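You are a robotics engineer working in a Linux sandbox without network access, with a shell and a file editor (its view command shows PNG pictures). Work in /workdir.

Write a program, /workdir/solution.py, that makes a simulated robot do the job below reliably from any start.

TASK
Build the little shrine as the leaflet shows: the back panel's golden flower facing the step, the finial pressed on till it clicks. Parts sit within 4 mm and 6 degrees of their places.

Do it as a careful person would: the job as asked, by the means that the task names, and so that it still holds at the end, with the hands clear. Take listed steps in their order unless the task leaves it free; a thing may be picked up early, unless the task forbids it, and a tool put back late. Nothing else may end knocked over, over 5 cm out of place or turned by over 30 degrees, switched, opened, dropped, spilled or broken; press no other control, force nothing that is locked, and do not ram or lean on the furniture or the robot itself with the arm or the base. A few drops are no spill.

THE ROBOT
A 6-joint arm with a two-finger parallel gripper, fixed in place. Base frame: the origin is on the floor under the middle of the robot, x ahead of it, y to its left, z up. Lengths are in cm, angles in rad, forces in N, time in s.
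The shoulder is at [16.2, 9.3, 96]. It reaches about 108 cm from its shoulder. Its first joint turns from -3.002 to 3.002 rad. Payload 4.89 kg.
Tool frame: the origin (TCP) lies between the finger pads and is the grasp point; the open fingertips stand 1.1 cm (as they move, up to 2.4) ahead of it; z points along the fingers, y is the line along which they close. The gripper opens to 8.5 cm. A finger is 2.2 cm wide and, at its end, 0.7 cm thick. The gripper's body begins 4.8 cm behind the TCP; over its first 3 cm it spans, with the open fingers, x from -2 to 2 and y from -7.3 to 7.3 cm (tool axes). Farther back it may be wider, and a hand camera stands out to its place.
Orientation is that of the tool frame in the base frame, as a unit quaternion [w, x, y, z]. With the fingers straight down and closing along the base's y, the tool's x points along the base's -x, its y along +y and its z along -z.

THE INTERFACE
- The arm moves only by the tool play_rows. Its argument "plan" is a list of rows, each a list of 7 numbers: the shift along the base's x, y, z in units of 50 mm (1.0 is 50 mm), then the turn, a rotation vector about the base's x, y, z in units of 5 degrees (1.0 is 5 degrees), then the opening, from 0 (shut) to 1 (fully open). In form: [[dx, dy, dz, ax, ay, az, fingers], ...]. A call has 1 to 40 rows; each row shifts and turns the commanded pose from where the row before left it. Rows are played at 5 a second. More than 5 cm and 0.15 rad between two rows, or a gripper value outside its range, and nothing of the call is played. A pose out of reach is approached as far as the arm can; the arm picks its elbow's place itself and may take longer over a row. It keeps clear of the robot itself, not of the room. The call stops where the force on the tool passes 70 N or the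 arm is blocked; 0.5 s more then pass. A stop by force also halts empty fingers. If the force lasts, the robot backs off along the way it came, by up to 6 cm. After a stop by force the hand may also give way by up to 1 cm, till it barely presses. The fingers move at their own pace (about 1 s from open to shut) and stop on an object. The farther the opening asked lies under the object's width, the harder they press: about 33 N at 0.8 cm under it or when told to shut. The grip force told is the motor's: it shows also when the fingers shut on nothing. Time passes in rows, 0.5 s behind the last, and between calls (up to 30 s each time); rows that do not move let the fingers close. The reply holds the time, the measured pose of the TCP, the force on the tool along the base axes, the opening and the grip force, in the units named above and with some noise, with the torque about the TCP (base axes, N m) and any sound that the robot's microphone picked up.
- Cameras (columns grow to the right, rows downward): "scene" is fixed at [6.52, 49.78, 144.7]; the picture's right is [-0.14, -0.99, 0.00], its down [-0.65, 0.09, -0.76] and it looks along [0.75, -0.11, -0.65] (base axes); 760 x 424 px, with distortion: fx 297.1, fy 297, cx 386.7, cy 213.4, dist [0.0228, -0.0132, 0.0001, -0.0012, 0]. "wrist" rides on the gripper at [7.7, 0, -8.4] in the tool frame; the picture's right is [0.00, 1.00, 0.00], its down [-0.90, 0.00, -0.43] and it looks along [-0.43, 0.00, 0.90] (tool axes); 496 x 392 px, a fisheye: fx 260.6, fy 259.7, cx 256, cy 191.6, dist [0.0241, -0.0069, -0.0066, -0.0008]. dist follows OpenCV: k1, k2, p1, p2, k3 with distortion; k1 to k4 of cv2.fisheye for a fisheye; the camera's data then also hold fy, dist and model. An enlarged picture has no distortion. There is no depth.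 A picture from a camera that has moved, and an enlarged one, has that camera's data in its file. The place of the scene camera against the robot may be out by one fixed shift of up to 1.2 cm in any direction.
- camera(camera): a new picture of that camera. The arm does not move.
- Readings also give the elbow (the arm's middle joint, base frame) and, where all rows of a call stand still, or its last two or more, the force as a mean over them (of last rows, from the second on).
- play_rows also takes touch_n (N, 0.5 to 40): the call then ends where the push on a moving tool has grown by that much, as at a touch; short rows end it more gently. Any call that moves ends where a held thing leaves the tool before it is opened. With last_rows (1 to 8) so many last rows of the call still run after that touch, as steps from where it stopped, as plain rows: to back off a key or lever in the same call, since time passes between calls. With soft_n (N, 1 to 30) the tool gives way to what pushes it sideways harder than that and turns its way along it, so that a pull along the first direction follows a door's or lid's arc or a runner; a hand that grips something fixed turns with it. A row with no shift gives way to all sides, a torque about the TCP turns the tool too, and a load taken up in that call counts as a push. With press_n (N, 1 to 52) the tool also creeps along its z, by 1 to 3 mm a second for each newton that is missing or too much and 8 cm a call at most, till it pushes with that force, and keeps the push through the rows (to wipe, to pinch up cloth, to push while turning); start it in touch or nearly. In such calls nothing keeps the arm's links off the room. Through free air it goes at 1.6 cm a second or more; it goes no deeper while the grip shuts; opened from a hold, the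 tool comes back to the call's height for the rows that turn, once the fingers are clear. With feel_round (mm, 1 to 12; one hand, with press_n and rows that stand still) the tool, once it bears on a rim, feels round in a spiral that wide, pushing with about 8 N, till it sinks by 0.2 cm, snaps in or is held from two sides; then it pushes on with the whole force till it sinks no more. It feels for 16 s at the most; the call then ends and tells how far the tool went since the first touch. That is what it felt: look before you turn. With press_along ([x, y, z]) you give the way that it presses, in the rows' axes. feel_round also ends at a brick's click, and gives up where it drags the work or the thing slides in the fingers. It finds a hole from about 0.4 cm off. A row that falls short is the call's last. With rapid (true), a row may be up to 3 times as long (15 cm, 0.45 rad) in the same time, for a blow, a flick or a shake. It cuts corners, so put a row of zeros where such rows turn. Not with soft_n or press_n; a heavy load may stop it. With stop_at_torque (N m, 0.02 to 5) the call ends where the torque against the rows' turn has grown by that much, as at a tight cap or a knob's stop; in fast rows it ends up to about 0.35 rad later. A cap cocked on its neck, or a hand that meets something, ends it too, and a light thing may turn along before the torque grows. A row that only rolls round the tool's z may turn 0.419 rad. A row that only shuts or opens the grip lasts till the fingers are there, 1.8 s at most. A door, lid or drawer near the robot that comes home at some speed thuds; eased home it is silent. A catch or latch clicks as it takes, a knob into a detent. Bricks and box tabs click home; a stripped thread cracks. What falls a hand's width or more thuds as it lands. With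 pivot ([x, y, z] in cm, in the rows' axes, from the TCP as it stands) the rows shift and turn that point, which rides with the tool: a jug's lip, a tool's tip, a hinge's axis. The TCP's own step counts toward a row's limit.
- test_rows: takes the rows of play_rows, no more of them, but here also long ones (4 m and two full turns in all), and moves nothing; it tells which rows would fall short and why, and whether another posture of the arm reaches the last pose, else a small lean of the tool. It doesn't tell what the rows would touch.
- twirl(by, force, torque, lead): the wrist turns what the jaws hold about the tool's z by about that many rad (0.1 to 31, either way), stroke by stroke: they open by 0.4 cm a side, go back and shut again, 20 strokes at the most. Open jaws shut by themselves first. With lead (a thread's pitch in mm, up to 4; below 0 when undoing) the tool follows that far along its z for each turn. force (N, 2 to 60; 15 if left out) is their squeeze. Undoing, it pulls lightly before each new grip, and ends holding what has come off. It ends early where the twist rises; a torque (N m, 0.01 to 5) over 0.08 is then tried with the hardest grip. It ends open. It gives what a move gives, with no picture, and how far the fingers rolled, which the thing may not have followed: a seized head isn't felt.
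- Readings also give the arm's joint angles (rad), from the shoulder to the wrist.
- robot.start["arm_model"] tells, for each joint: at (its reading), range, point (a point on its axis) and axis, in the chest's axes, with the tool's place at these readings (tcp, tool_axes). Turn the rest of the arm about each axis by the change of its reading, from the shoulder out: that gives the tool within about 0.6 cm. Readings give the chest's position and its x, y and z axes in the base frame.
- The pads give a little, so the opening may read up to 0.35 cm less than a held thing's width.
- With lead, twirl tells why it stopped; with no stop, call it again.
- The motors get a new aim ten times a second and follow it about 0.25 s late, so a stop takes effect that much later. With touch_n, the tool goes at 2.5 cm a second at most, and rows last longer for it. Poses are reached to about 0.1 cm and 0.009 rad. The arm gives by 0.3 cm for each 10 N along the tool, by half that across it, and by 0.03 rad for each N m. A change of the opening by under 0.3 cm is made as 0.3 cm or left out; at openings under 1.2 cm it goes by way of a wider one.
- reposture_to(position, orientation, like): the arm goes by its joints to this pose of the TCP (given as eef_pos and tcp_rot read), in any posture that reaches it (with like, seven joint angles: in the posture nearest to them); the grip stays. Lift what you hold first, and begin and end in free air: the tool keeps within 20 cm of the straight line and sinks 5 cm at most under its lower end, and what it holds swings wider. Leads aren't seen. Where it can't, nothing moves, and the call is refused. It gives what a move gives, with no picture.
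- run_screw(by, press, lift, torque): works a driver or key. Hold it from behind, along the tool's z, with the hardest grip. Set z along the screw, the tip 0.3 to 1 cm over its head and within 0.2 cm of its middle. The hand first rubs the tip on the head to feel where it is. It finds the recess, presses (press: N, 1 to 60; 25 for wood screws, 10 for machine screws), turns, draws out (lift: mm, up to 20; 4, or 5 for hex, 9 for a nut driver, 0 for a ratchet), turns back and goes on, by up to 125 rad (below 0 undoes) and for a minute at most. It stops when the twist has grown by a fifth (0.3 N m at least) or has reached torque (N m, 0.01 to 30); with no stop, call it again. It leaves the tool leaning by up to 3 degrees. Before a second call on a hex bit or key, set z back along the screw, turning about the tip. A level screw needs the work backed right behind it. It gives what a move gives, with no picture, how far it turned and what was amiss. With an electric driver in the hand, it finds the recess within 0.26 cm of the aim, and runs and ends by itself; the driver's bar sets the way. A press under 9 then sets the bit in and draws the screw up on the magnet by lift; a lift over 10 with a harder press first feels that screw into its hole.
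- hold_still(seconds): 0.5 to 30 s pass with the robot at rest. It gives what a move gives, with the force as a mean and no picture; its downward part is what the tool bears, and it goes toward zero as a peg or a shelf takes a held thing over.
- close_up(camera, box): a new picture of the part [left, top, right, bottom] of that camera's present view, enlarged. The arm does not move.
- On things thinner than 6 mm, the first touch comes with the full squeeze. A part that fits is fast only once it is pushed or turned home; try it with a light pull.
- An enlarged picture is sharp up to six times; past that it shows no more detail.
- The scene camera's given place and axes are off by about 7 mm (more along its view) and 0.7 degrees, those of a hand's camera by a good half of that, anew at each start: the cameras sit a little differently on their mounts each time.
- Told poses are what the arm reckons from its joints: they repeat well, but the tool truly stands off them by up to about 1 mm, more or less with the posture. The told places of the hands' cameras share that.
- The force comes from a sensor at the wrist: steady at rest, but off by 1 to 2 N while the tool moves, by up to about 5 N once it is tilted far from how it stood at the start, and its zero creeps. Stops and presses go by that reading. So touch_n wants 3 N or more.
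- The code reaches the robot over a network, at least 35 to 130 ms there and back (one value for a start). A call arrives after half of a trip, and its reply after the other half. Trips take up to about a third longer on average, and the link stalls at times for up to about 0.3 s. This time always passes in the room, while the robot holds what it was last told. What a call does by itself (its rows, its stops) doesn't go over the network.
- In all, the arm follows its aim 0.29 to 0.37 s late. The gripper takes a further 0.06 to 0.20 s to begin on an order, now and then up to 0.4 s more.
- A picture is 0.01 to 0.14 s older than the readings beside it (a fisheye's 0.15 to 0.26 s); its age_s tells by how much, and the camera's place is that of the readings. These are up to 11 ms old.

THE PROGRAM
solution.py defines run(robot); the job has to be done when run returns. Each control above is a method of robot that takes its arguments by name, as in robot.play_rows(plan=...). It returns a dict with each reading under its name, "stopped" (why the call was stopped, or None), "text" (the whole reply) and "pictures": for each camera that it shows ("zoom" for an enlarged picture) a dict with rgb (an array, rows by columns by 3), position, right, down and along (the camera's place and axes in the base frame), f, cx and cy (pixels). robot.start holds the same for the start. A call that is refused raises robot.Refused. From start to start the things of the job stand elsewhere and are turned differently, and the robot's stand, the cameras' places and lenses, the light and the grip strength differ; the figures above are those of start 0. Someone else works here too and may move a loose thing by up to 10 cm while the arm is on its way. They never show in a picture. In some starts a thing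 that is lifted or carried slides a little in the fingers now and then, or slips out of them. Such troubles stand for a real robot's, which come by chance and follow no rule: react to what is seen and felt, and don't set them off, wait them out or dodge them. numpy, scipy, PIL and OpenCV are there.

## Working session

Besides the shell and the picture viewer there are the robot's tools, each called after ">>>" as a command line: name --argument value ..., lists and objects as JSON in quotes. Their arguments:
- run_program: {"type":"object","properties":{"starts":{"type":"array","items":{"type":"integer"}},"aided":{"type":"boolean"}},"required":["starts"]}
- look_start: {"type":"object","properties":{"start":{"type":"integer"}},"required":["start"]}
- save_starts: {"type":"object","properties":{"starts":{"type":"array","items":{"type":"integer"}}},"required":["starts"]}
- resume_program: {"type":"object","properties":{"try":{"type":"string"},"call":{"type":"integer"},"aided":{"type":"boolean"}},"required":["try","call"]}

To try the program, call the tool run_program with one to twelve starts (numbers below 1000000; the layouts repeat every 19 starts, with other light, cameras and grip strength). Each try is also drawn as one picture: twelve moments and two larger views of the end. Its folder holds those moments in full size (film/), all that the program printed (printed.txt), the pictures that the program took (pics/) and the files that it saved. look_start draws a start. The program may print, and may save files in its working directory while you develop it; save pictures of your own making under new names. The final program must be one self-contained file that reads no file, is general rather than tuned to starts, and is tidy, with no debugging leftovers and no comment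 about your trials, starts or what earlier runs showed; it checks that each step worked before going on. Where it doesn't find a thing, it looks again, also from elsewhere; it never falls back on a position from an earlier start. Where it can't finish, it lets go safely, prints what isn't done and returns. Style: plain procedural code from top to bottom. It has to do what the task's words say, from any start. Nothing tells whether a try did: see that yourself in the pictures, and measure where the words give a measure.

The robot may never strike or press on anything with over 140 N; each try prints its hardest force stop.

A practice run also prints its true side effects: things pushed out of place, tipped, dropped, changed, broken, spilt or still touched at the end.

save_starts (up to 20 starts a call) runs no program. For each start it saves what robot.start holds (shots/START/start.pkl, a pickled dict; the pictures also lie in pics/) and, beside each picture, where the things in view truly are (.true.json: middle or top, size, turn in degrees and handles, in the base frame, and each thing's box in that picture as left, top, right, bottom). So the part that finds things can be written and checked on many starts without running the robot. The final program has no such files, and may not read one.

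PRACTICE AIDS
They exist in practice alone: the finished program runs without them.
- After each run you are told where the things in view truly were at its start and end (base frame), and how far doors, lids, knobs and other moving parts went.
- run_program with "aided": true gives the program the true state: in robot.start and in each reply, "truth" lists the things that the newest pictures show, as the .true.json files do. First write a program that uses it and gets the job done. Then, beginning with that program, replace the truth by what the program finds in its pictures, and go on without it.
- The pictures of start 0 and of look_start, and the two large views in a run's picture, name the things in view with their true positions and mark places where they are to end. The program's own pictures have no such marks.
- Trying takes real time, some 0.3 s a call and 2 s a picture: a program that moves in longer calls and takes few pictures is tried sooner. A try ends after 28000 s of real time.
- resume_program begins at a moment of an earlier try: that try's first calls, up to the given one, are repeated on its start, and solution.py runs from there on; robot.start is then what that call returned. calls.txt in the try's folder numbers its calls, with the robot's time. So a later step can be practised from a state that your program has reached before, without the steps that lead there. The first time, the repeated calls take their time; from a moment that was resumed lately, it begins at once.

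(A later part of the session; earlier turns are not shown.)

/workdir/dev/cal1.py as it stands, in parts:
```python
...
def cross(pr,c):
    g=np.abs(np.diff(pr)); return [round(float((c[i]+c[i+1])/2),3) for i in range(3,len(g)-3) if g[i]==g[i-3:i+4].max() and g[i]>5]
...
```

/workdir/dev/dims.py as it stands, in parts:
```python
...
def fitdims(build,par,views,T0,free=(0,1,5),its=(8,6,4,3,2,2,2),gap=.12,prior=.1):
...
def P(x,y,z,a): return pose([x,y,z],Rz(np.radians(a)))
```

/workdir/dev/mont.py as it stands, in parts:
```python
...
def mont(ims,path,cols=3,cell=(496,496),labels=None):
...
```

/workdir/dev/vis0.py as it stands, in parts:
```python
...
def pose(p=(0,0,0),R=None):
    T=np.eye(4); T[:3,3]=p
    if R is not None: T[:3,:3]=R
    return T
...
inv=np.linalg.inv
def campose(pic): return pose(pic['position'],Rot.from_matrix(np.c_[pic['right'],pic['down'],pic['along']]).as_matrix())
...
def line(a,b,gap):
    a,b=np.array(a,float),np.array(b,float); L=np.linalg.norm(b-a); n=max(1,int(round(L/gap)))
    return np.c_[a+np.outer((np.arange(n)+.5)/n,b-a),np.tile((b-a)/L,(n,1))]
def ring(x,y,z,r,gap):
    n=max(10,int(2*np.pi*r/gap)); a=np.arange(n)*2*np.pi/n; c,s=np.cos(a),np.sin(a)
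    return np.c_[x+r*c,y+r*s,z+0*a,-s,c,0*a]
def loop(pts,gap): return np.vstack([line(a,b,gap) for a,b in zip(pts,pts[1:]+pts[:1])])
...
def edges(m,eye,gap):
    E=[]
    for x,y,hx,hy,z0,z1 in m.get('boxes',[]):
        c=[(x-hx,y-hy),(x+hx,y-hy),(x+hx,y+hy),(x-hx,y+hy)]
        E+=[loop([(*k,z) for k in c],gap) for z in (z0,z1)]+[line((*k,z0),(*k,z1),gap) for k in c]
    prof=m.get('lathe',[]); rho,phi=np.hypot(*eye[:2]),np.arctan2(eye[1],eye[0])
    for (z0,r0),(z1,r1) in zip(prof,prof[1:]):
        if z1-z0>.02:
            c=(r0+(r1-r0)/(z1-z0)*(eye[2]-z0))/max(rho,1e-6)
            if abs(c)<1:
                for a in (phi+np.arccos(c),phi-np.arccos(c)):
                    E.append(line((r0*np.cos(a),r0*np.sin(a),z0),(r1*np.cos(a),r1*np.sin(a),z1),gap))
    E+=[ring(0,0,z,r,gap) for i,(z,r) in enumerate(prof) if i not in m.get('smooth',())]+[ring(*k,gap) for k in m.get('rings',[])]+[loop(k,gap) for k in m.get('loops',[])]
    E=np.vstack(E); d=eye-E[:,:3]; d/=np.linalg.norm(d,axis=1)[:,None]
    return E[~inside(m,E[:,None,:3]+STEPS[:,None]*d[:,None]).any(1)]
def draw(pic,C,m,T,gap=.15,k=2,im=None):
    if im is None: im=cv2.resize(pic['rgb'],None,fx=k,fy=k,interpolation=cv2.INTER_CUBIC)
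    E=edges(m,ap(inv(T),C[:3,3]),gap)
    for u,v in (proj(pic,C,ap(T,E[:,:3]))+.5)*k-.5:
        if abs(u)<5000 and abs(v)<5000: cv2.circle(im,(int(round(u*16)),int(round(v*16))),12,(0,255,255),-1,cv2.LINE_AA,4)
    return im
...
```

View /tmp/a.png

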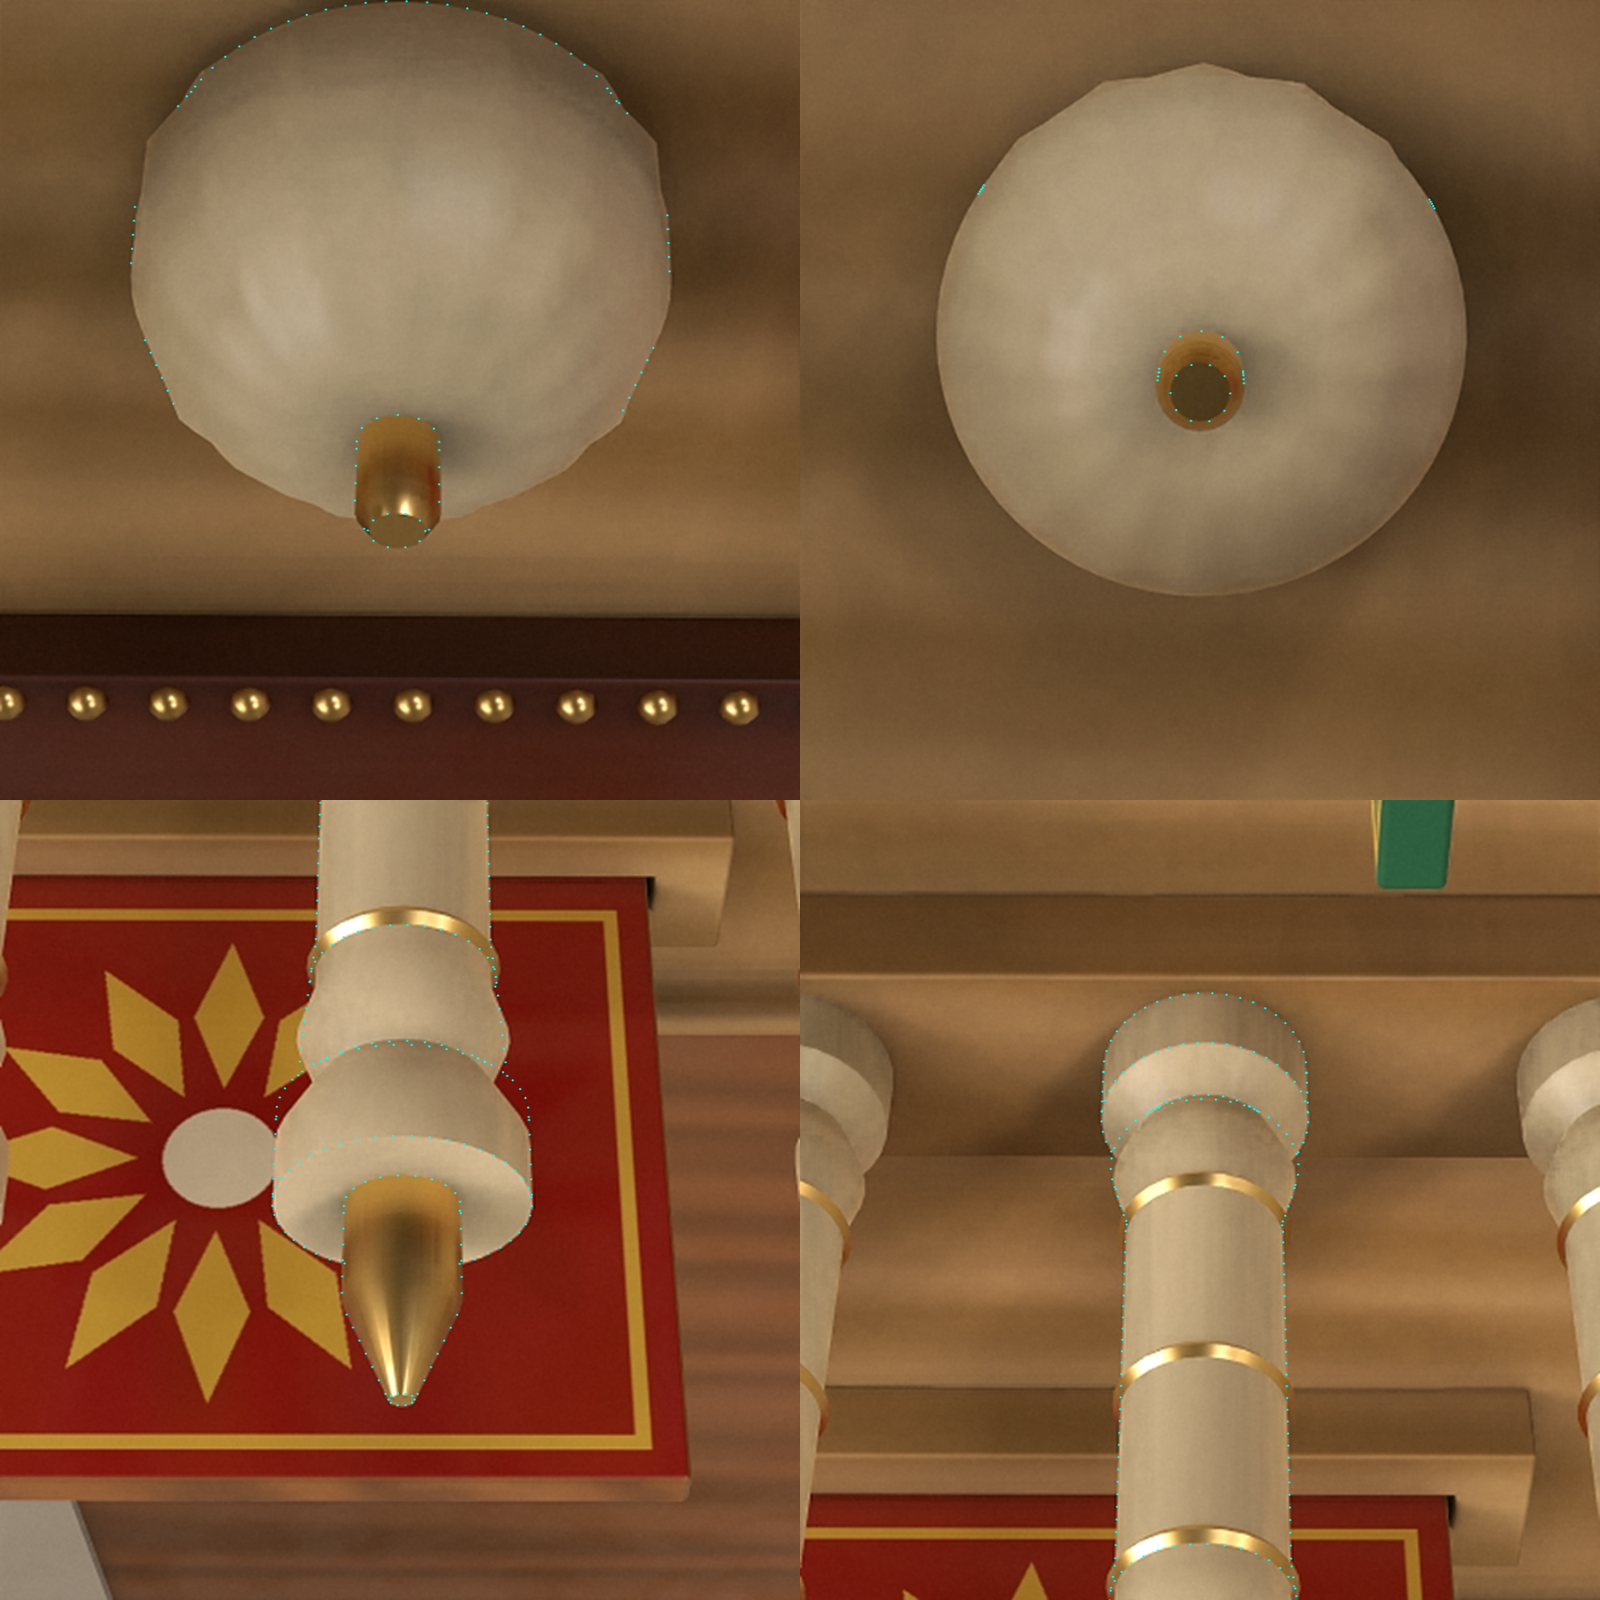

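View /tmp/b.png

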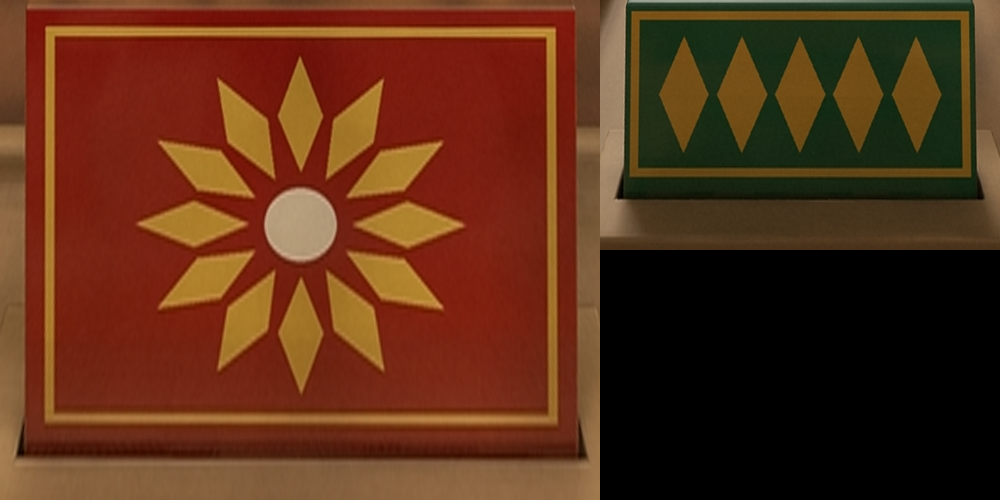

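```bash
cd /workdir; python3 - <<'E'
s=open('dev/vis0.py').read()
a=s.index("    prof=m.get('lathe'"); b=s.index("    E=np.vstack(E)")
s=s[:a]+'''    prof=m.get('lathe',[]); rho,phi=np.hypot(*eye[:2]),np.arctan2(eye[1],eye[0]); lim=[]
    for (z0,r0),(z1,r1) in zip(prof,prof[1:]):
        c=(r0+(r1-r0)/(z1-z0)*(eye[2]-z0))/max(rho,1e-6); lim.append(c)
        if abs(c)<1 and z1-z0>.02:
            for a in (phi+np.arccos(c),phi-np.arccos(c)):
                E.append(line((r0*np.cos(a),r0*np.sin(a),z0),(r1*np.cos(a),r1*np.sin(a),z1),gap))
    for i,(z,r) in enumerate(prof):
        K=ring(0,0,z,r,gap)
        if i in m.get('smooth',()):
            c=np.cos(np.arctan2(K[:,1],K[:,0])-phi); K=K[(c>lim[i-1])!=(c>lim[i])]
        E.append(K)
    E+=[ring(*k,gap) for k in m.get('rings',[])]+[loop(k,gap) for k in m.get('loops',[])]
'''+s[b:]
open('dev/vis0.py','w').write(s)
E
cat > dev/dims2.py <<'E'
from dims import *
M=np.load('/tmp/M1.npy'); o=[x[1] for x in pickle.load(open('runs/004_start1/out.pkl','rb'))]
V=lambda ids,t=0:[(o[i],campose(o[i])@M,t) for i in ids]
ims=[]
def dome(r0,r1,z1,r2,z2,r3,z3,h,r,rz,rt):
    return dict(lathe=[(0,r0),(z1,r1),(z2,r2),(z3,r3),(h-.08,.7),(h,r),(rz,r),(3.4,rt)],smooth=(1,2,3,4,6))
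v=V([21,25,32]); m,T=fitdims(dome,dict(r0=1.9,r1=2.05,z1=.5,r2=2.05,z2=1.2,r3=1.7,z3=2.0,h=2.6,r=.3,rz=3.25,rt=.2),v,[P(83.45,-13.1,74.5,-56)],free=(0,1,2),its=(8,6,4,3,3),prior=.1)
ims+=[draw(p,C,m,T[0]) for p,C,t in v[:2]]
def pil(z0,z1,z2,r2,z3,r3,r,z7,r7,z8,r8,z9,z10,z11,a,b,c,w,rr):
    band=lambda z:[(z-w-.001,r),(z-w,rr),(z+w,rr),(z+w+.001,r)]
    return dict(lathe=[(z0,1.1),(z1,1.1),(z2,r2),(z3,r3)]+band(a)+band(b)+band(c)+[(z7,r7),(z8,r8),(z9,1.1),(z10,1.1),(z10+.001,.5),(z11,.5),(12.5,.1)],smooth=(4,7,8,11,12,15,18,21))
v=V([1,2,3,5],0)[:3]+V([1],1)+V([5],2)
m,T=fitdims(pil,dict(z0=1.15,z1=1.9,z2=2.3,r2=.76,z3=2.8,r3=.97,r=.8,z7=9.0,r7=.95,z8=9.5,r8=.78,z9=10.1,z10=10.7,z11=11.6,a=3.6,b=5.9,c=8.2,w=.1,rr=.87),v,[P(51.55,30.7,74.7,-45),P(54.75,27.5,74.7,-45),P(48.4,33.75,74.7,-45)],free=(0,1),its=(12,8,6,4,3,3),gap=.12,prior=.3)
ims+=[draw(p,C,m,T[t],.15) for p,C,t in v[1:3]]
def rect(hx,z0,z1,y): return [(-hx,y,z0),(hx,y,z0),(hx,y,z1),(-hx,y,z1)]
def panel(fx,f0,f1,fw,c,r0,r1,r2,w,y):
    L=[rect(fx,f0,f1,y),rect(fx-fw,f0+fw,f1-fw,y)]
    for a in np.arange(12)*np.pi/6: L.append([(r*np.cos(a)-s*np.sin(a),y,c+r*np.sin(a)+s*np.cos(a)) for r,s in((r0,0),(r1,w),(r2,0),(r1,-w))])
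    return dict(boxes=[(0,0,5.5,.3,0,9.8)],loops=L)
v=V([9,11,7,1]); m,T=fitdims(panel,dict(fx=5.11,f0=1.53,f1=9.47,fw=.18,c=5.5,r0=1.05,r1=2.1,r2=3.35,w=.47,y=-.3),v,[P(58.79,34.74,74.5,-45)],free=(0,1,2,3,5),its=(4,3,3,2),prior=.05)
ims+=[draw(p,C,m,T[t],.2) for p,C,t in v[:1]]
def rail(fx,f0,f1,fw,c,d,w,h,t):
    L=[]
    for y in(-t,t): L+=[rect(fx,f0,f1,y),rect(fx-fw,f0+fw,f1-fw,y)]+[[(i*d-w,y,c),(i*d,y,c+h),(i*d+w,y,c),(i*d,y,c-h)] for i in range(-2,3)]
    return dict(boxes=[(0,0,3.5,.3,0,4.8)],loops=L)
v=V([15,6])+V([13],1)+V([15],1); m,T=fitdims(rail,dict(fx=3.35,f0=1.35,f1=4.63,fw=.15,c=3,d=1.17,w=.5,h=1.15,t=.3),v,[P(44.25,25.8,74.5,45),P(49.9,20.2,74.5,45)],free=(0,1,2,3,5),its=(8,6,4,3,3,2),prior=.1)
ims+=[draw(p,C,m,T[t],.15) for p,C,t in v[:1]]
mont(ims,'/tmp/a.png',3,(600,600))
E
python3 dev/dims2.py
```

```text
{'r0': 1.94, 'r1': 2.079, 'z1': 0.452, 'r2': 2.061, 'z2': 1.141, 'r3': 1.728, 'z3': 1.931, 'h': 2.597, 'r': 0.298, 'rz': 3.243, 'rt': 0.203} med 0.73
  pose [ 83.47 -13.1   74.56] [  0.   0. -56.]
{'z0': 1.088, 'z1': 1.892, 'z2': 2.306, 'r2': 0.749, 'z3': 2.647, 'r3': 0.983, 'r': 0.816, 'z7': 8.98, 'r7': 0.965, 'z8': 9.504, 'r8': 0.769, 'z9': 10.064, 'z10': 10.708, 'z11': 11.655, 'a': 3.558, 'b': 5.888, 'c': 8.117, 'w': 0.012, 'rr': 0.848} med 0.39
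  pose [51.55 30.7  74.7 ] [  0.   0. -45.]
  pose [54.78 27.48 74.7 ] [  0.   0. -45.]
  pose [48.37 33.75 74.7 ] [  0.   0. -45.]
{'fx': 5.114, 'f0': 1.531, 'f1': 9.464, 'fw': 0.188, 'c': 5.563, 'r0': 1.031, 'r1': 2.104, 'r2': 3.35, 'w': 0.463, 'y': -0.288} med 0.41
  pose [58.77 34.71 74.54] [ 1.100e-01 -4.000e-02 -4.484e+01]
{'fx': 3.391, 'f0': 1.262, 'f1': 4.806, 'fw': 0.181, 'c': 3.139, 'd': 1.161, 'w': 0.505, 'h': 1.185, 't': 0.311} med 0.39
  pose [44.36 25.69 74.5 ] [-2.63 -1.09 44.98]
  pose [49.9  20.16 74.46] [-6.000e-02 -3.000e-02  4.508e+01]
```

View /tmp/a.png

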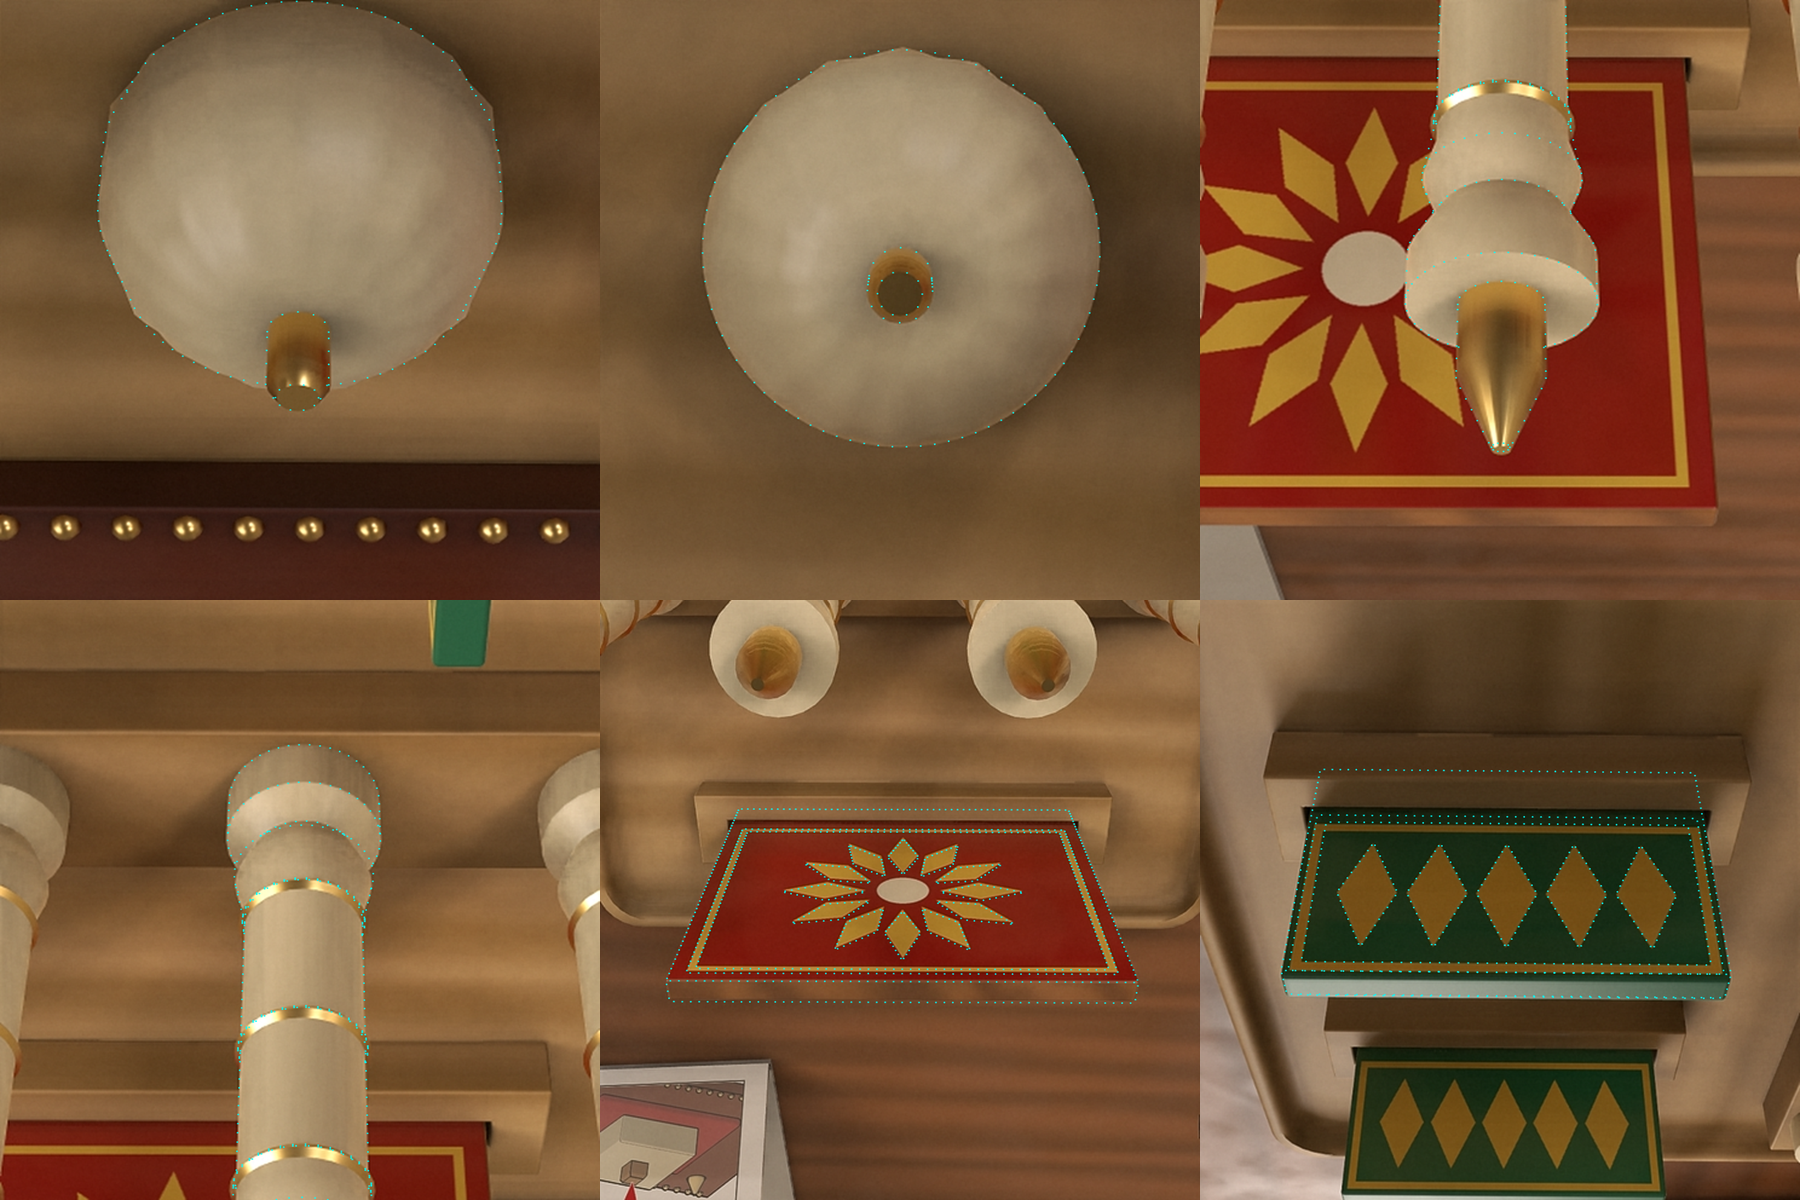

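```bash
cd /workdir; cat > dev/dims3.py <<'E'
from dims import *
M=np.load('/tmp/M1.npy'); o=[x[1] for x in pickle.load(open('runs/003_start1/out.pkl','rb')) if x[0]=='plinthz']
def pl(tz,sx,sy,px,pz,r,sw,l1,l2):
    sl=lambda x,y,a,b:[(x-a,y-b,0),(x+a,y-b,0),(x+a,y+b,0),(x-a,y+b,0)]
    return dict(boxes=[(0,0,9.5,7.5,tz,0),(0,0,sx,sy,-3,tz),(0,-9,px,.9,-3,pz)],rings=[(i*7.2,j*5.2,0,r) for i in(-1,1) for j in(-1,1)],loops=[sl(0,5.2,l1,sw),sl(7.2,0,sw,l2),sl(-7.2,0,sw,l2)])
v=[(p,campose(p)@M,0) for p in o]
m,T=fitdims(pl,dict(tz=-1.5,sx=10.1,sy=8.1,px=3.7,pz=-2,r=.63,sw=.335,l1=5.57,l2=3.57),v,[np.load('/tmp/T1.npy')],free=(0,1,2,5),its=(10,8,6,4,3,2,2),gap=.3,prior=.5)
mont([draw(p,C,m,T[0],.3) for p,C,t in (v[1],v[3])],'/tmp/a.png',2,(700,700))
E
python3 dev/dims3.py
cat > dev/p1_shapes.py <<'E'
"""Build the little shrine: back panel, rails, pillars, roof, tier, dome, finial.

Every part is found by fitting its edges to enlarged pictures of the hand camera, whose
mount is first calibrated on the plinth. Lengths are in cm; poses are 4x4 matrices.
"""
from types import SimpleNamespace

import cv2
import numpy as np
from numpy.linalg import inv, norm
from scipy.optimize import least_squares
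from scipy.spatial.transform import Rotation

DEG = np.pi / 180
TABLE_Z = 74.0
TRAY_Z = TABLE_Z + 0.5
PLINTH_Z = TABLE_Z + 3.0


class Unfinished(Exception):
    """The job cannot be carried on."""


# ---------------------------------------------------------------- poses

def shift(x=0.0, y=0.0, z=0.0):
    T = np.eye(4)
    T[:3, 3] = x, y, z
    return T


def turn(x=0.0, y=0.0, z=0.0):
    T = np.eye(4)
    T[:3, :3] = Rotation.from_rotvec([x, y, z]).as_matrix()
    return T


def from_six(d):
    return shift(*d[:3]) @ turn(*d[3:])


def to_six(T):
    return np.r_[T[:3, 3], Rotation.from_matrix(T[:3, :3]).as_rotvec()]


def carry(T, points):
    return points @ T[:3, :3].T + T[:3, 3]


def yaw_of(T):
    return np.arctan2(-T[0, 1], T[1, 1])


def lean_of(T):
    return np.arccos(np.clip(T[2, 2], -1, 1))


def wrap(angle, period=2 * np.pi):
    return (angle + period / 2) % period - period / 2


def hand_turn(heading, tilt):
    """Fingers down, leaning by tilt towards the heading; the camera trails the heading."""
    return turn(z=heading) @ turn(y=np.pi - tilt)


# ---------------------------------------------------------------- the parts
# boxes: (x, y, half x, half y, z from, z to); lathe: (z, radius), with the indices of the
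# profile's soft bends in "smooth"; rings: (x, y, z, radius); loops: painted or cut outlines.
# A part's origin is the middle of its foot, the plinth's the middle of its top.

def slot(x, y, hx, hy):
    return [(x - hx, y - hy, 0), (x + hx, y - hy, 0), (x + hx, y + hy, 0), (x - hx, y + hy, 0)]


def border(y, hx, middle, hz, width):
    return [[(-a, y, middle - b), (a, y, middle - b), (a, y, middle + b), (-a, y, middle + b)]
            for a, b in ((hx, hz), (hx - width, hz - width))]


def petal(angle):
    c, s = np.cos(angle), np.sin(angle)
    return [(r * c - w * s, -0.3, 5.53 + r * s + w * c)
            for r, w in ((1.03, 0), (2.1, 0.465), (3.35, 0), (2.1, -0.465))]


def diamond(x, y):
    return [(x - 0.505, y, 3.0), (x, y, 4.18), (x + 0.505, y, 3.0), (x, y, 1.82)]


CORNERS = [(7.2, 5.2), (-7.2, 5.2), (7.2, -5.2), (-7.2, -5.2)]
SHAPES = {
    "plinth": dict(
        boxes=[(0, 0, 9.5, 7.5, -1.5, 0), (0, 0, 10.1, 8.1, -3, -1.5), (0, -9, 3.7, 0.9, -3, -2)],
        rings=[(x, y, 0, 0.63) for x, y in CORNERS],
        loops=[slot(0, 5.2, 5.57, 0.335), slot(7.2, 0, 0.335, 3.57), slot(-7.2, 0, 0.335, 3.57)]),
    "panel": dict(
        boxes=[(0, 0, 5.5, 0.3, 0, 9.8)],
        loops=border(-0.3, 5.115, 5.5, 3.965, 0.185) + [petal(k * 30 * DEG) for k in range(12)]),
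    "rail": dict(
        boxes=[(0, 0, 3.5, 0.3, 0, 4.8)],
        loops=[k for y in (-0.3, 0.3) for k in border(y, 3.38, 3.0, 1.66, 0.18)]
        + [diamond(k * 1.16, y) for y in (-0.3, 0.3) for k in range(-2, 3)]),
    "pillar": dict(
        lathe=[(0, 0.45), (0.15, 0.58), (1.19, 0.58), (1.2, 1.1), (1.9, 1.1), (2.3, 0.75), (2.75, 0.98),
               (3.5, 0.81), (8.3, 0.81), (9.0, 0.97), (9.5, 0.77), (10.07, 1.1), (10.7, 1.1),
               (10.701, 0.5), (11.65, 0.5), (12.5, 0.1)],
        smooth=(1, 6, 7, 8, 9, 11, 14),
        rings=[(0, 0, z + dz, 0.85) for z in (3.65, 5.95, 8.2) for dz in (-0.1, 0.1)]),
    "roof": dict(
        boxes=[(0, 0, 9.2, 7.2, 0, 0.8), (0, 0, 5.2, 3.96, 0.8, 1.33), (0, 0, 2.8, 2.8, 1.33, 3.3),
               (0, 0, 0.59, 0.59, 3.3, 4.2)],
        rings=[(x, y, 0.8, 0.565) for x, y in CORNERS]),
    "tier": dict(
        boxes=[(0, 0, 2.3, 2.3, 0, 1.3), (0, 0, 2.1, 2.1, 1.3, 1.9)],
        lathe=[(1.9, 0.5), (2.7, 0.5), (2.9, 0.36)], smooth=(1,)),
    "dome": dict(
        lathe=[(0, 1.94), (0.45, 2.07), (1.15, 2.06), (1.95, 1.72), (2.52, 0.7), (2.6, 0.3),
               (3.25, 0.3), (3.4, 0.2)],
        smooth=(1, 2, 3, 4, 6)),
    "finial": dict(
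        lathe=[(0, 0.89), (0.98, 0.79), (1.1, 0.92), (2.05, 0.955), (2.56, 0.4), (2.86, 0.555), (3.6, 0.11)]),
}


def is_inside(shape, P, margin=-0.01):
    """Which of the points (in the shape's frame) lie in the shape grown by the margin."""
    x, y, z = P[..., 0], P[..., 1], P[..., 2]
    hit = np.zeros(x.shape, bool)
    for bx, by, hx, hy, z0, z1 in shape.get("boxes", ()):
        hit |= ((abs(x - bx) < hx + margin) & (abs(y - by) < hy + margin)
                & (z > z0 - margin) & (z < z1 + margin))
    if "lathe" in shape:
        zs, radii = np.array(shape["lathe"]).T
        hit |= (np.hypot(x, y) < np.interp(z, zs, radii) + margin) & (z > zs[0] - margin) & (z < zs[-1] + margin)
    return hit


def line_marks(a, b, gap):
    a, b = np.array(a, float), np.array(b, float)
    length = norm(b - a)
    n = max(1, round(length / gap))
    return np.c_[a + np.outer((np.arange(n) + 0.5) / n, b - a), np.tile((b - a) / length, (n, 1))]


def ring_marks(x, y, z, radius, gap):
    a = np.linspace(0, 2 * np.pi, max(8, int(2 * np.pi * radius / gap)), endpoint=False)
    return np.c_[x + radius * np.cos(a), y + radius * np.sin(a), z + 0 * a, -np.sin(a), np.cos(a), 0 * a]


def fixed_marks(shape, gap):
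    """Points, each with its direction, on the edges that do not depend on the viewpoint."""
    known = shape.setdefault("marks", {})
    if gap not in known:
        loops, marks = list(shape.get("loops", ())), []
        for x, y, hx, hy, z0, z1 in shape.get("boxes", ()):
            corners = [k[:2] for k in slot(x, y, hx, hy)]
            loops += [[(*k, z) for k in corners] for z in (z0, z1)]
            marks += [line_marks((*k, z0), (*k, z1), gap) for k in corners]
        marks += [line_marks(a, b, gap) for k in loops for a, b in zip(k, k[1:] + k[:1])]
        marks += [ring_marks(*k, gap) for k in shape.get("rings", ())]
        marks += [ring_marks(0, 0, z, r, gap) for i, (z, r) in enumerate(shape.get("lathe", ()))
                  if i not in shape.get("smooth", ())]
        known[gap] = np.vstack(marks)
    return known[gap]


def outline_marks(shape, eye, gap):
    """The same for the outline of a turned shape, as it shows from the eye."""
    profile, marks, limits = shape.get("lathe", ()), [], []
    away, bearing = max(np.hypot(*eye[:2]), 1e-6), np.arctan2(eye[1], eye[0])
    for (z0, r0), (z1, r1) in zip(profile, profile[1:]):
        limits.append((r0 + (r1 - r0) / (z1 - z0) * (eye[2] - z0)) / away)
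        if abs(limits[-1]) < 1 and z1 - z0 > 0.05:
            for a in bearing + np.arccos(limits[-1]) * np.array([-1, 1]):
                c, s = np.cos(a), np.sin(a)
                marks.append(line_marks((r0 * c, r0 * s, z0), (r1 * c, r1 * s, z1), gap))
    for i in shape.get("smooth", ()):
        ring = ring_marks(0, 0, *profile[i], gap)
        facing = np.cos(np.arctan2(ring[:, 1], ring[:, 0]) - bearing)
        marks.append(ring[(facing > limits[i - 1]) != (facing > limits[i])])
    return marks


E
cat > dev/p2_arm.py <<'E'
# ---------------------------------------------------------------- the arm

BASE_AXIS = np.array([6.0, 0.0, 96.0])
UPPER_ARM, FOREARM, SIDE_OFFSET, WRIST_LINK, HAND_LENGTH = 42.5, 39.2, 13.4, 10.0, 24.2
FULL_OPENING = 8.5

arm = SimpleNamespace(robot=None, pose=None, aim=None, width=None, opening=1.0, reply=None)


def reachable(T, spare=0.5):
    """Whether the arm gets the tool to this pose with some cm of its stretch to spare."""
    x, z = T[:3, 0], T[:3, 2]
    wrist = T[:3, 3] - HAND_LENGTH * z - BASE_AXIS
    away = np.hypot(*wrist[:2])
    if away < 25:
        return False
    swing = np.arctan2(wrist[1], wrist[0]) - np.arcsin(SIDE_OFFSET / away)
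    side = np.array([-np.sin(swing), np.cos(swing), 0])
    link = np.cross(z, side)
    if norm(link) < 0.35:
        return False
    link /= norm(link)
    stretch = norm(wrist - WRIST_LINK * link - SIDE_OFFSET * side)
    roll = np.arctan2(np.cross(-link, x) @ z, -link @ x)
    return 25 < stretch < UPPER_ARM + FOREARM - spare and abs(roll) < 2.95


def read(reply):
    w, x, y, z = reply["tcp_rot"]
    arm.pose = shift(*reply["eef_pos"]) @ turn(*Rotation.from_quat([x, y, z, w]).as_rotvec())
    arm.width, arm.reply = reply["gripper_width"], reply
    return reply


def between(A, B, stride):
    """Poses along the straight way from A to B; the heading never passes the wrist's stop."""
    a, b = yaw_of(A), yaw_of(B)
    start = turn(z=-a) @ shift(*-A[:3, 3]) @ A
    lean = to_six(turn(z=-b) @ shift(*-B[:3, 3]) @ B @ inv(start))[3:]
    way = B[:3, 3] - A[:3, 3]
    n = int(np.ceil(max(1, norm(way) / stride - 1e-6, (abs(b - a) + norm(lean)) / 0.14)))
    return [shift(*A[:3, 3] + way * s) @ turn(z=a + (b - a) * s) @ turn(*lean * s) @ start
            for s in np.arange(1, n + 1) / n]


def play(poses, **options):
    """Lead the tool through the poses; says whether it got to the last one."""
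    for first in range(0, len(poses), 40):
        rows = []
        for T in poses[first:first + 40]:
            change = np.r_[(T - arm.aim)[:3, 3] / 5, to_six(T @ inv(arm.aim))[3:] / (5 * DEG), arm.opening]
            rows.append(change.tolist())
            arm.aim = T
        reply = read(arm.robot.play_rows(plan=rows, **options))
        miss = to_six(inv(arm.aim) @ arm.pose)
        if reply["stopped"] or (first + 40 >= len(poses) and (norm(miss[:3]) > 0.15 or norm(miss[3:]) > DEG)):
            arm.aim = arm.pose
            return False
    return True


def go(*stops, stride=4.0, **options):
    """Go from stop to stop in straight lines, pausing at each."""
    poses, last = [], arm.aim
    for T in stops:
        poses += between(last, T, stride) + [T, T]
        last = T
    return play(poses, **options)


def grip(width):
    arm.opening = float(np.clip(width / FULL_OPENING, 0, 1))
    play([arm.aim] * 3)


def tip_length(width):
    """How far the fingertips stand ahead of the TCP at this opening."""
    return 1.1 + 5.36 * (np.sqrt(1 - ((width / 2 - 0.5) / 5.715) ** 2) - 0.754)


def hand_shape(width):
    """The hand as boxes in the tool frame: pads, finger links, body, and the block on its back."""
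    tip, half = tip_length(width), width / 2
    boxes = [(0, 0, 2.0, 4.2, -10, -4.8), (0, 0, 3.8, 3.8, -16, -9.5), (-4.3, 0, 1.2, 1.7, -12.5, -8.4)]
    for s in (-1, 1):
        boxes += [(0, s * (half + 0.35), 1.1, 0.35, tip - 3.8, tip),
                  (0, s * (half + 1.0), 0.8, 0.4, tip - 3.8, tip - 0.5),
                  (0, s * (half + 1.5), 1.5, 1.5, tip - 6.0, tip - 3.3),
                  (0, s * (4.0 + half * 0.1), 1.9, 2.6 + half * 0.1, -8.5, -4.0)]
    return dict(boxes=boxes)


E
cat > dev/collect.py <<'E'
import pickle
CAM=None
def campose(pic):
    T=shift(*pic['position']); T[:3,:3]=Rotation.from_matrix(np.c_[pic['right'],pic['down'],pic['along']]).as_matrix(); return T
def zoom(robot,P,radius):
    lens=robot.start['pictures']['wrist']; X=carry(inv(arm.pose@CAM),np.array(P))
    th=np.arctan2(np.hypot(*X[:2]),X[2]); td=th*(1+np.polyval(np.r_[lens['dist'][::-1],0],th**2))
    c=np.array([lens['cx'],lens['cy']])+lens['f']*td*X[:2]/np.hypot(*X[:2]); h=max(41,lens['f']*np.arctan(radius/norm(X)))
    b=np.clip(np.r_[c-h,c+h],0,[496,392]*2)
    return robot.close_up(camera='wrist',box=[int(x) for x in b])['pictures']['zoom']
def run(robot):
    global CAM
    arm.robot=robot; read(robot.start); arm.aim=arm.pose
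    CAM=inv(arm.pose)@campose(robot.start['pictures']['wrist']); print(CAM.round(4))
    out=[]
    def mv(T):
        hi=lambda A: shift(z=max(0,98-A[2,3]))@A
        a=hi(arm.aim); b=hi(T)
        while not reachable(a): a=shift(-1)@a
        while not reachable(b): b=shift(-1)@b
        ok=go(a,b,T); 
        if not ok: print('short',arm.reply['text'])
    def shot(tag,P,r):
        pic=zoom(robot,P,r); out.append(dict(tag=tag,pic=pic,tool=arm.pose,width=arm.width,P=np.array(P)))
    def wide(P,r,dist):
        P=np.array(P); az=np.arctan2(P[1],P[0]-6)
        for tilt in range(10,60,5):
            R=hand_turn(az,tilt*DEG); d=hand_turn(az,(tilt+13)*DEG)[:3,2]
            T=shift(*(P-dist*d-carry(R,CAM[:3,3])))@R
            if reachable(T): break
        mv(T); shot('wide',P,r)
    wide([78,8,76],25,50)
    tr=robot.camera(camera='scene')['truth']+robot.camera(camera='wrist')['truth']
    T={}
    for t in tr:
        if t not in T.setdefault(t['name'],[]) and all(k['centre']!=t['centre'] for k in T[t['name']]): T[t['name']].append(t)
    def tp(n,i=0):
        t=T[n][i]; return shift(t['centre'][0],t['centre'][1],t['foot_top_z'][0])@turn(z=t['yaw']*DEG)
    PL=tp('shrine plinth')@shift(0,.9,3)
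    for az,tilt in((90,15),(0,10),(-90,-40)):
        R=hand_turn(yaw_of(PL)+az*DEG,tilt*DEG); d=hand_turn(yaw_of(PL)+az*DEG,(tilt+20)*DEG)[:3,2]
        Tt=shift(*(PL[:3,3]-28*d-carry(R,CAM[:3,3])))@R
        while not reachable(Tt): Tt=shift(-1)@Tt
        mv(Tt); shot('cal',PL[:3,3],13)
    wide(carry(PL,np.array([-26,0,0])),18,42); wide(carry(PL,np.array([27,0,0])),18,42)
    for kind,n,i,az,tilt,ref,w,back,r in [('panel','painted back panel',0,0,15,8.3,.6,7,8),('rail','green side rail',0,0,15,3.4,.6,7,5.5),('pillar','shrine pillar',0,45,20,10.2,2.2,7,6.5),
        ('roof','shrine roof',0,-90,-45,3.15,5.6,10,12),('tier','square tower tier',0,-90,-45,1.8,4.6,7,4.5),('dome','ribbed tower dome',0,-90,-45,1.8,4.1,7,4),('finial','small tower finial',0,-90,-45,2,1.9,7,3.5)]:
        P=tp(n,i); G=P@shift(z=ref)@hand_turn(az*DEG,tilt*DEG)@shift(z=1.1-tip_length(w))
        print(kind,reachable(G))
        L=G@shift(z=-back)
        while not reachable(L): L=shift(-1)@L
        mv(L); shot(kind,carry(P,np.array([0,0,T[n][i]['size'][2]/2])),r)
    pickle.dump((out,T),open('out.pkl','wb'))
E
cat dev/p1_shapes.py dev/p2_arm.py dev/collect.py > solution.py
```

```text
{'tz': -1.646, 'sx': 10.161, 'sy': 7.91, 'px': 3.482, 'pz': -2.122, 'r': 0.618, 'sw': 0.324, 'l1': 5.566, 'l2': 3.555} med 0.3
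  pose [73.29 13.07 77.07] [  0.     0.   -40.95]
```

View /tmp/a.png

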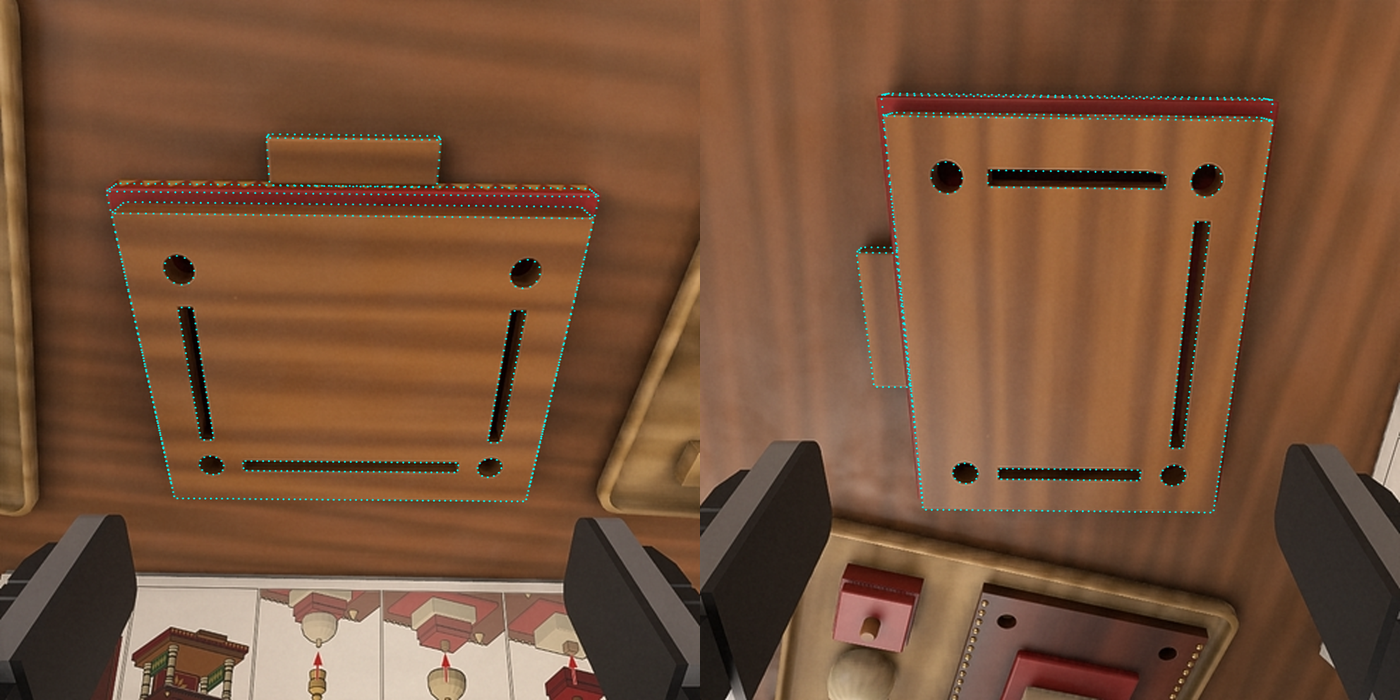

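>>> run_program --starts '[0,10]' --aided true

```text
start 0: the program ran to its end; ended at 69 s after 28 calls; force stops 0; side effects: none; picture: runs/005_start0/film.png
truly, at the start (base frame, cm): shrine plinth middle [85.1, 12.7, 75.5], turned -50.0 degrees; shrine pillar middle [61.4, 33.3, 80.9], turned -47.0 degrees; shrine pillar middle [64.5, 30.0, 80.9], turned -47.0 degrees; shrine pillar middle [67.6, 26.8, 80.9], turned -47.0 degrees; shrine pillar middle [70.7, 23.5, 80.9], turned -47.0 degrees; green side rail middle [57.1, 25.5, 76.9], turned 43.0 degrees; green side rail middle [62.6, 19.7, 76.9], turned 43.0 degrees; painted back panel middle [71.9, 33.9, 79.4], turned -47.0 degrees; shrine roof middle [108.1, -3.3, 76.6], turned -45.0 degrees; square tower tier middle [94.5, -8.1, 75.9], turned -45.0 degrees; ribbed tower dome middle [99.3, -12.9, 76.2], turned -45.0 degrees; small tower finial middle [103.5, -17.1, 76.3], turned -45.0 degrees
truly, at the end (base frame, cm): shrine plinth middle [85.1, 12.7, 75.5], turned -50.0 degrees; shrine pillar middle [61.4, 33.3, 80.9], turned -47.0 degrees; shrine pillar middle [64.5, 30.0, 80.9], turned -47.0 degrees; shrine pillar middle [67.6, 26.8, 80.9], turned -47.0 degrees; shrine pillar middle [70.7, 23.5, 80.9], turned -47.0 degrees; green side rail middle [57.1, 25.5, 76.9], turned 43.0 degrees; green side rail middle [62.6, 19.7, 76.9], turned 43.0 degrees; painted back panel middle [71.9, 33.9, 79.4], turned -47.0 degrees; shrine roof middle [108.1, -3.3, 76.6], turned -45.0 degrees; square tower tier middle [94.5, -8.1, 75.9], turned -45.0 degrees; ribbed tower dome middle [99.3, -12.9, 76.2], turned -45.0 degrees; small tower finial middle [103.5, -17.1, 76.3], turned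 -45.0 degrees; shrine roof tray middle [104.7, -6.7, 74.6], turned -45.0 degrees
[[-3.0000e-04 -9.0290e-01 -4.2980e-01  7.6701e+00]
 [ 1.0000e+00  2.0000e-04 -1.0000e-03  7.1600e-02]
 [ 1.0000e-03 -4.2980e-01  9.0290e-01 -8.4799e+00]
 [ 0.0000e+00  0.0000e+00  0.0000e+00  1.0000e+00]]
short time: 27.9
eef_pos: [62.71, 29.54, 108.67]
tcp_rot: [0.083, -0.238, 0.967, 0.02]
contact_force: [0.6, -0.1, 0.3]
mean force: [0.58, -0.03, 0.25]
wrist_torque: [0.01, 0.1, 0.0]
gripper_width: 8.52
grip_force: 0.1
joint angles: [0.255, 0.232, 0.0, 1.504, 1.904, 1.534, -0.225]
elbow: [15.31, 3.1, 137.4]
joints allow a turn about the tool's z of: [3.142, -2.793]
chest position: [0.01, 0.0, 96.0]
chest axes: [[1.0, 0.0, 0.0], [0.0, 1.0, 0.0], [0.0, 0.0, 1.0]]
panel True
rail True
pillar True
roof True
short time: 56.5
eef_pos: [102.56, -8.88, 85.31]
tcp_rot: [-0.147, 0.853, 0.356, 0.353]
contact_force: [1.6, 0.9, 1.9]
mean force: [1.6, 0.69, 1.44]
wrist_torque: [-0.29, 0.31, 0.06]
gripper_width: 8.52
grip_force: 0.1
joint angles: [-0.398, 1.196, 0.0, 0.703, 2.257, 0.857, 2.087]
elbow: [42.69, -14.68, 111.61]
joints allow a turn about the tool's z of: [0.873, -5.061]
chest position: [0.01, 0.0, 96.0]
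chest axes: [[1.0, 0.0, 0.0], [0.0, 1.0, 0.0], [0.0, 0.0, 1.0]]
tier True
dome True
finial True

start 10: the program ran to its end; ended at 69 s after 28 calls; force stops 0; side effects: none; picture: runs/005_start10/film.png
truly, at the start (base frame, cm): shrine plinth middle [88.4, 14.2, 75.5], turned -56.0 degrees; shrine pillar middle [64.3, 36.3, 80.9], turned -41.0 degrees; shrine pillar middle [67.7, 33.4, 80.9], turned -41.0 degrees; shrine pillar middle [71.1, 30.5, 80.9], turned -41.0 degrees; shrine pillar middle [74.5, 27.5, 80.9], turned -41.0 degrees; green side rail middle [60.8, 28.1, 76.9], turned 49.0 degrees; green side rail middle [66.9, 22.9, 76.9], turned 49.0 degrees; painted back panel middle [74.6, 38.0, 79.4], turned -41.0 degrees; shrine roof middle [111.2, -3.7, 76.6], turned -56.0 degrees; square tower tier middle [97.0, -5.8, 75.9], turned -56.0 degrees; ribbed tower dome middle [100.7, -11.4, 76.2], turned -56.0 degrees; small tower finial middle [104.1, -16.4, 76.3], turned -56.0 degrees; shrine pillar tray middle [68.4, 30.8, 74.9], turned -41.0 degrees
truly, at the end (base frame, cm): shrine plinth middle [88.4, 14.2, 75.5], turned -56.0 degrees; shrine pillar middle [64.3, 36.3, 80.9], turned -41.0 degrees; shrine pillar middle [67.7, 33.4, 80.9], turned -41.0 degrees; shrine pillar middle [71.1, 30.5, 80.9], turned -41.0 degrees; shrine pillar middle [74.5, 27.5, 80.9], turned -41.0 degrees; green side rail middle [60.8, 28.1, 76.9], turned 49.0 degrees; green side rail middle [66.9, 22.9, 76.9], turned 49.0 degrees; painted back panel middle [74.6, 38.0, 79.4], turned -41.0 degrees; shrine roof middle [111.2, -3.7, 76.6], turned -56.0 degrees; square tower tier middle [97.0, -5.8, 75.9], turned -56.0 degrees; ribbed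 tower dome middle [100.7, -11.4, 76.2], turned -56.0 degrees; small tower finial middle [104.1, -16.4, 76.3], turned -56.0 degrees; shrine roof tray middle [107.3, -6.4, 74.6], turned -56.0 degrees
[[ 9.000e-04 -9.025e-01 -4.307e-01  7.720e+00]
 [ 1.000e+00  1.000e-03  1.000e-04  7.000e-02]
 [ 4.000e-04 -4.307e-01  9.025e-01 -8.480e+00]
 [ 0.000e+00  0.000e+00  0.000e+00  1.000e+00]]
panel True
rail True
pillar True
roof False
short time: 55.9
eef_pos: [105.07, -7.91, 85.36]
tcp_rot: [-0.112, 0.882, 0.272, 0.368]
contact_force: [1.2, -1.8, -1.1]
mean force: [1.44, -1.83, -1.5]
wrist_torque: [0.24, -0.03, 0.26]
gripper_width: 8.51
grip_force: 0.1
joint angles: [-0.36, 1.225, 0.0, 0.684, 2.436, 0.953, 2.356]
elbow: [43.69, -13.4, 110.39]
joints allow a turn about the tool's z of: [0.698, -5.411]
chest position: [0.0, 0.02, 95.99]
chest axes: [[1.0, 0.0, 0.0], [0.0, 1.0, 0.0], [0.0, 0.0, 1.0]]
tier True
dome True
finial True
```

```bash
cd /workdir; sed -i "s/if not ok: print('short',arm.reply\['text'\])/if not ok: print('short',to_six(inv(T)@arm.pose).round(3))/; s/; print(CAM.round(4))//; s/print(kind,reachable(G))/pass/" dev/collect.py; cat dev/p1_shapes.py dev/p2_arm.py dev/collect.py > solution.py
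```

```text
(no output)
```

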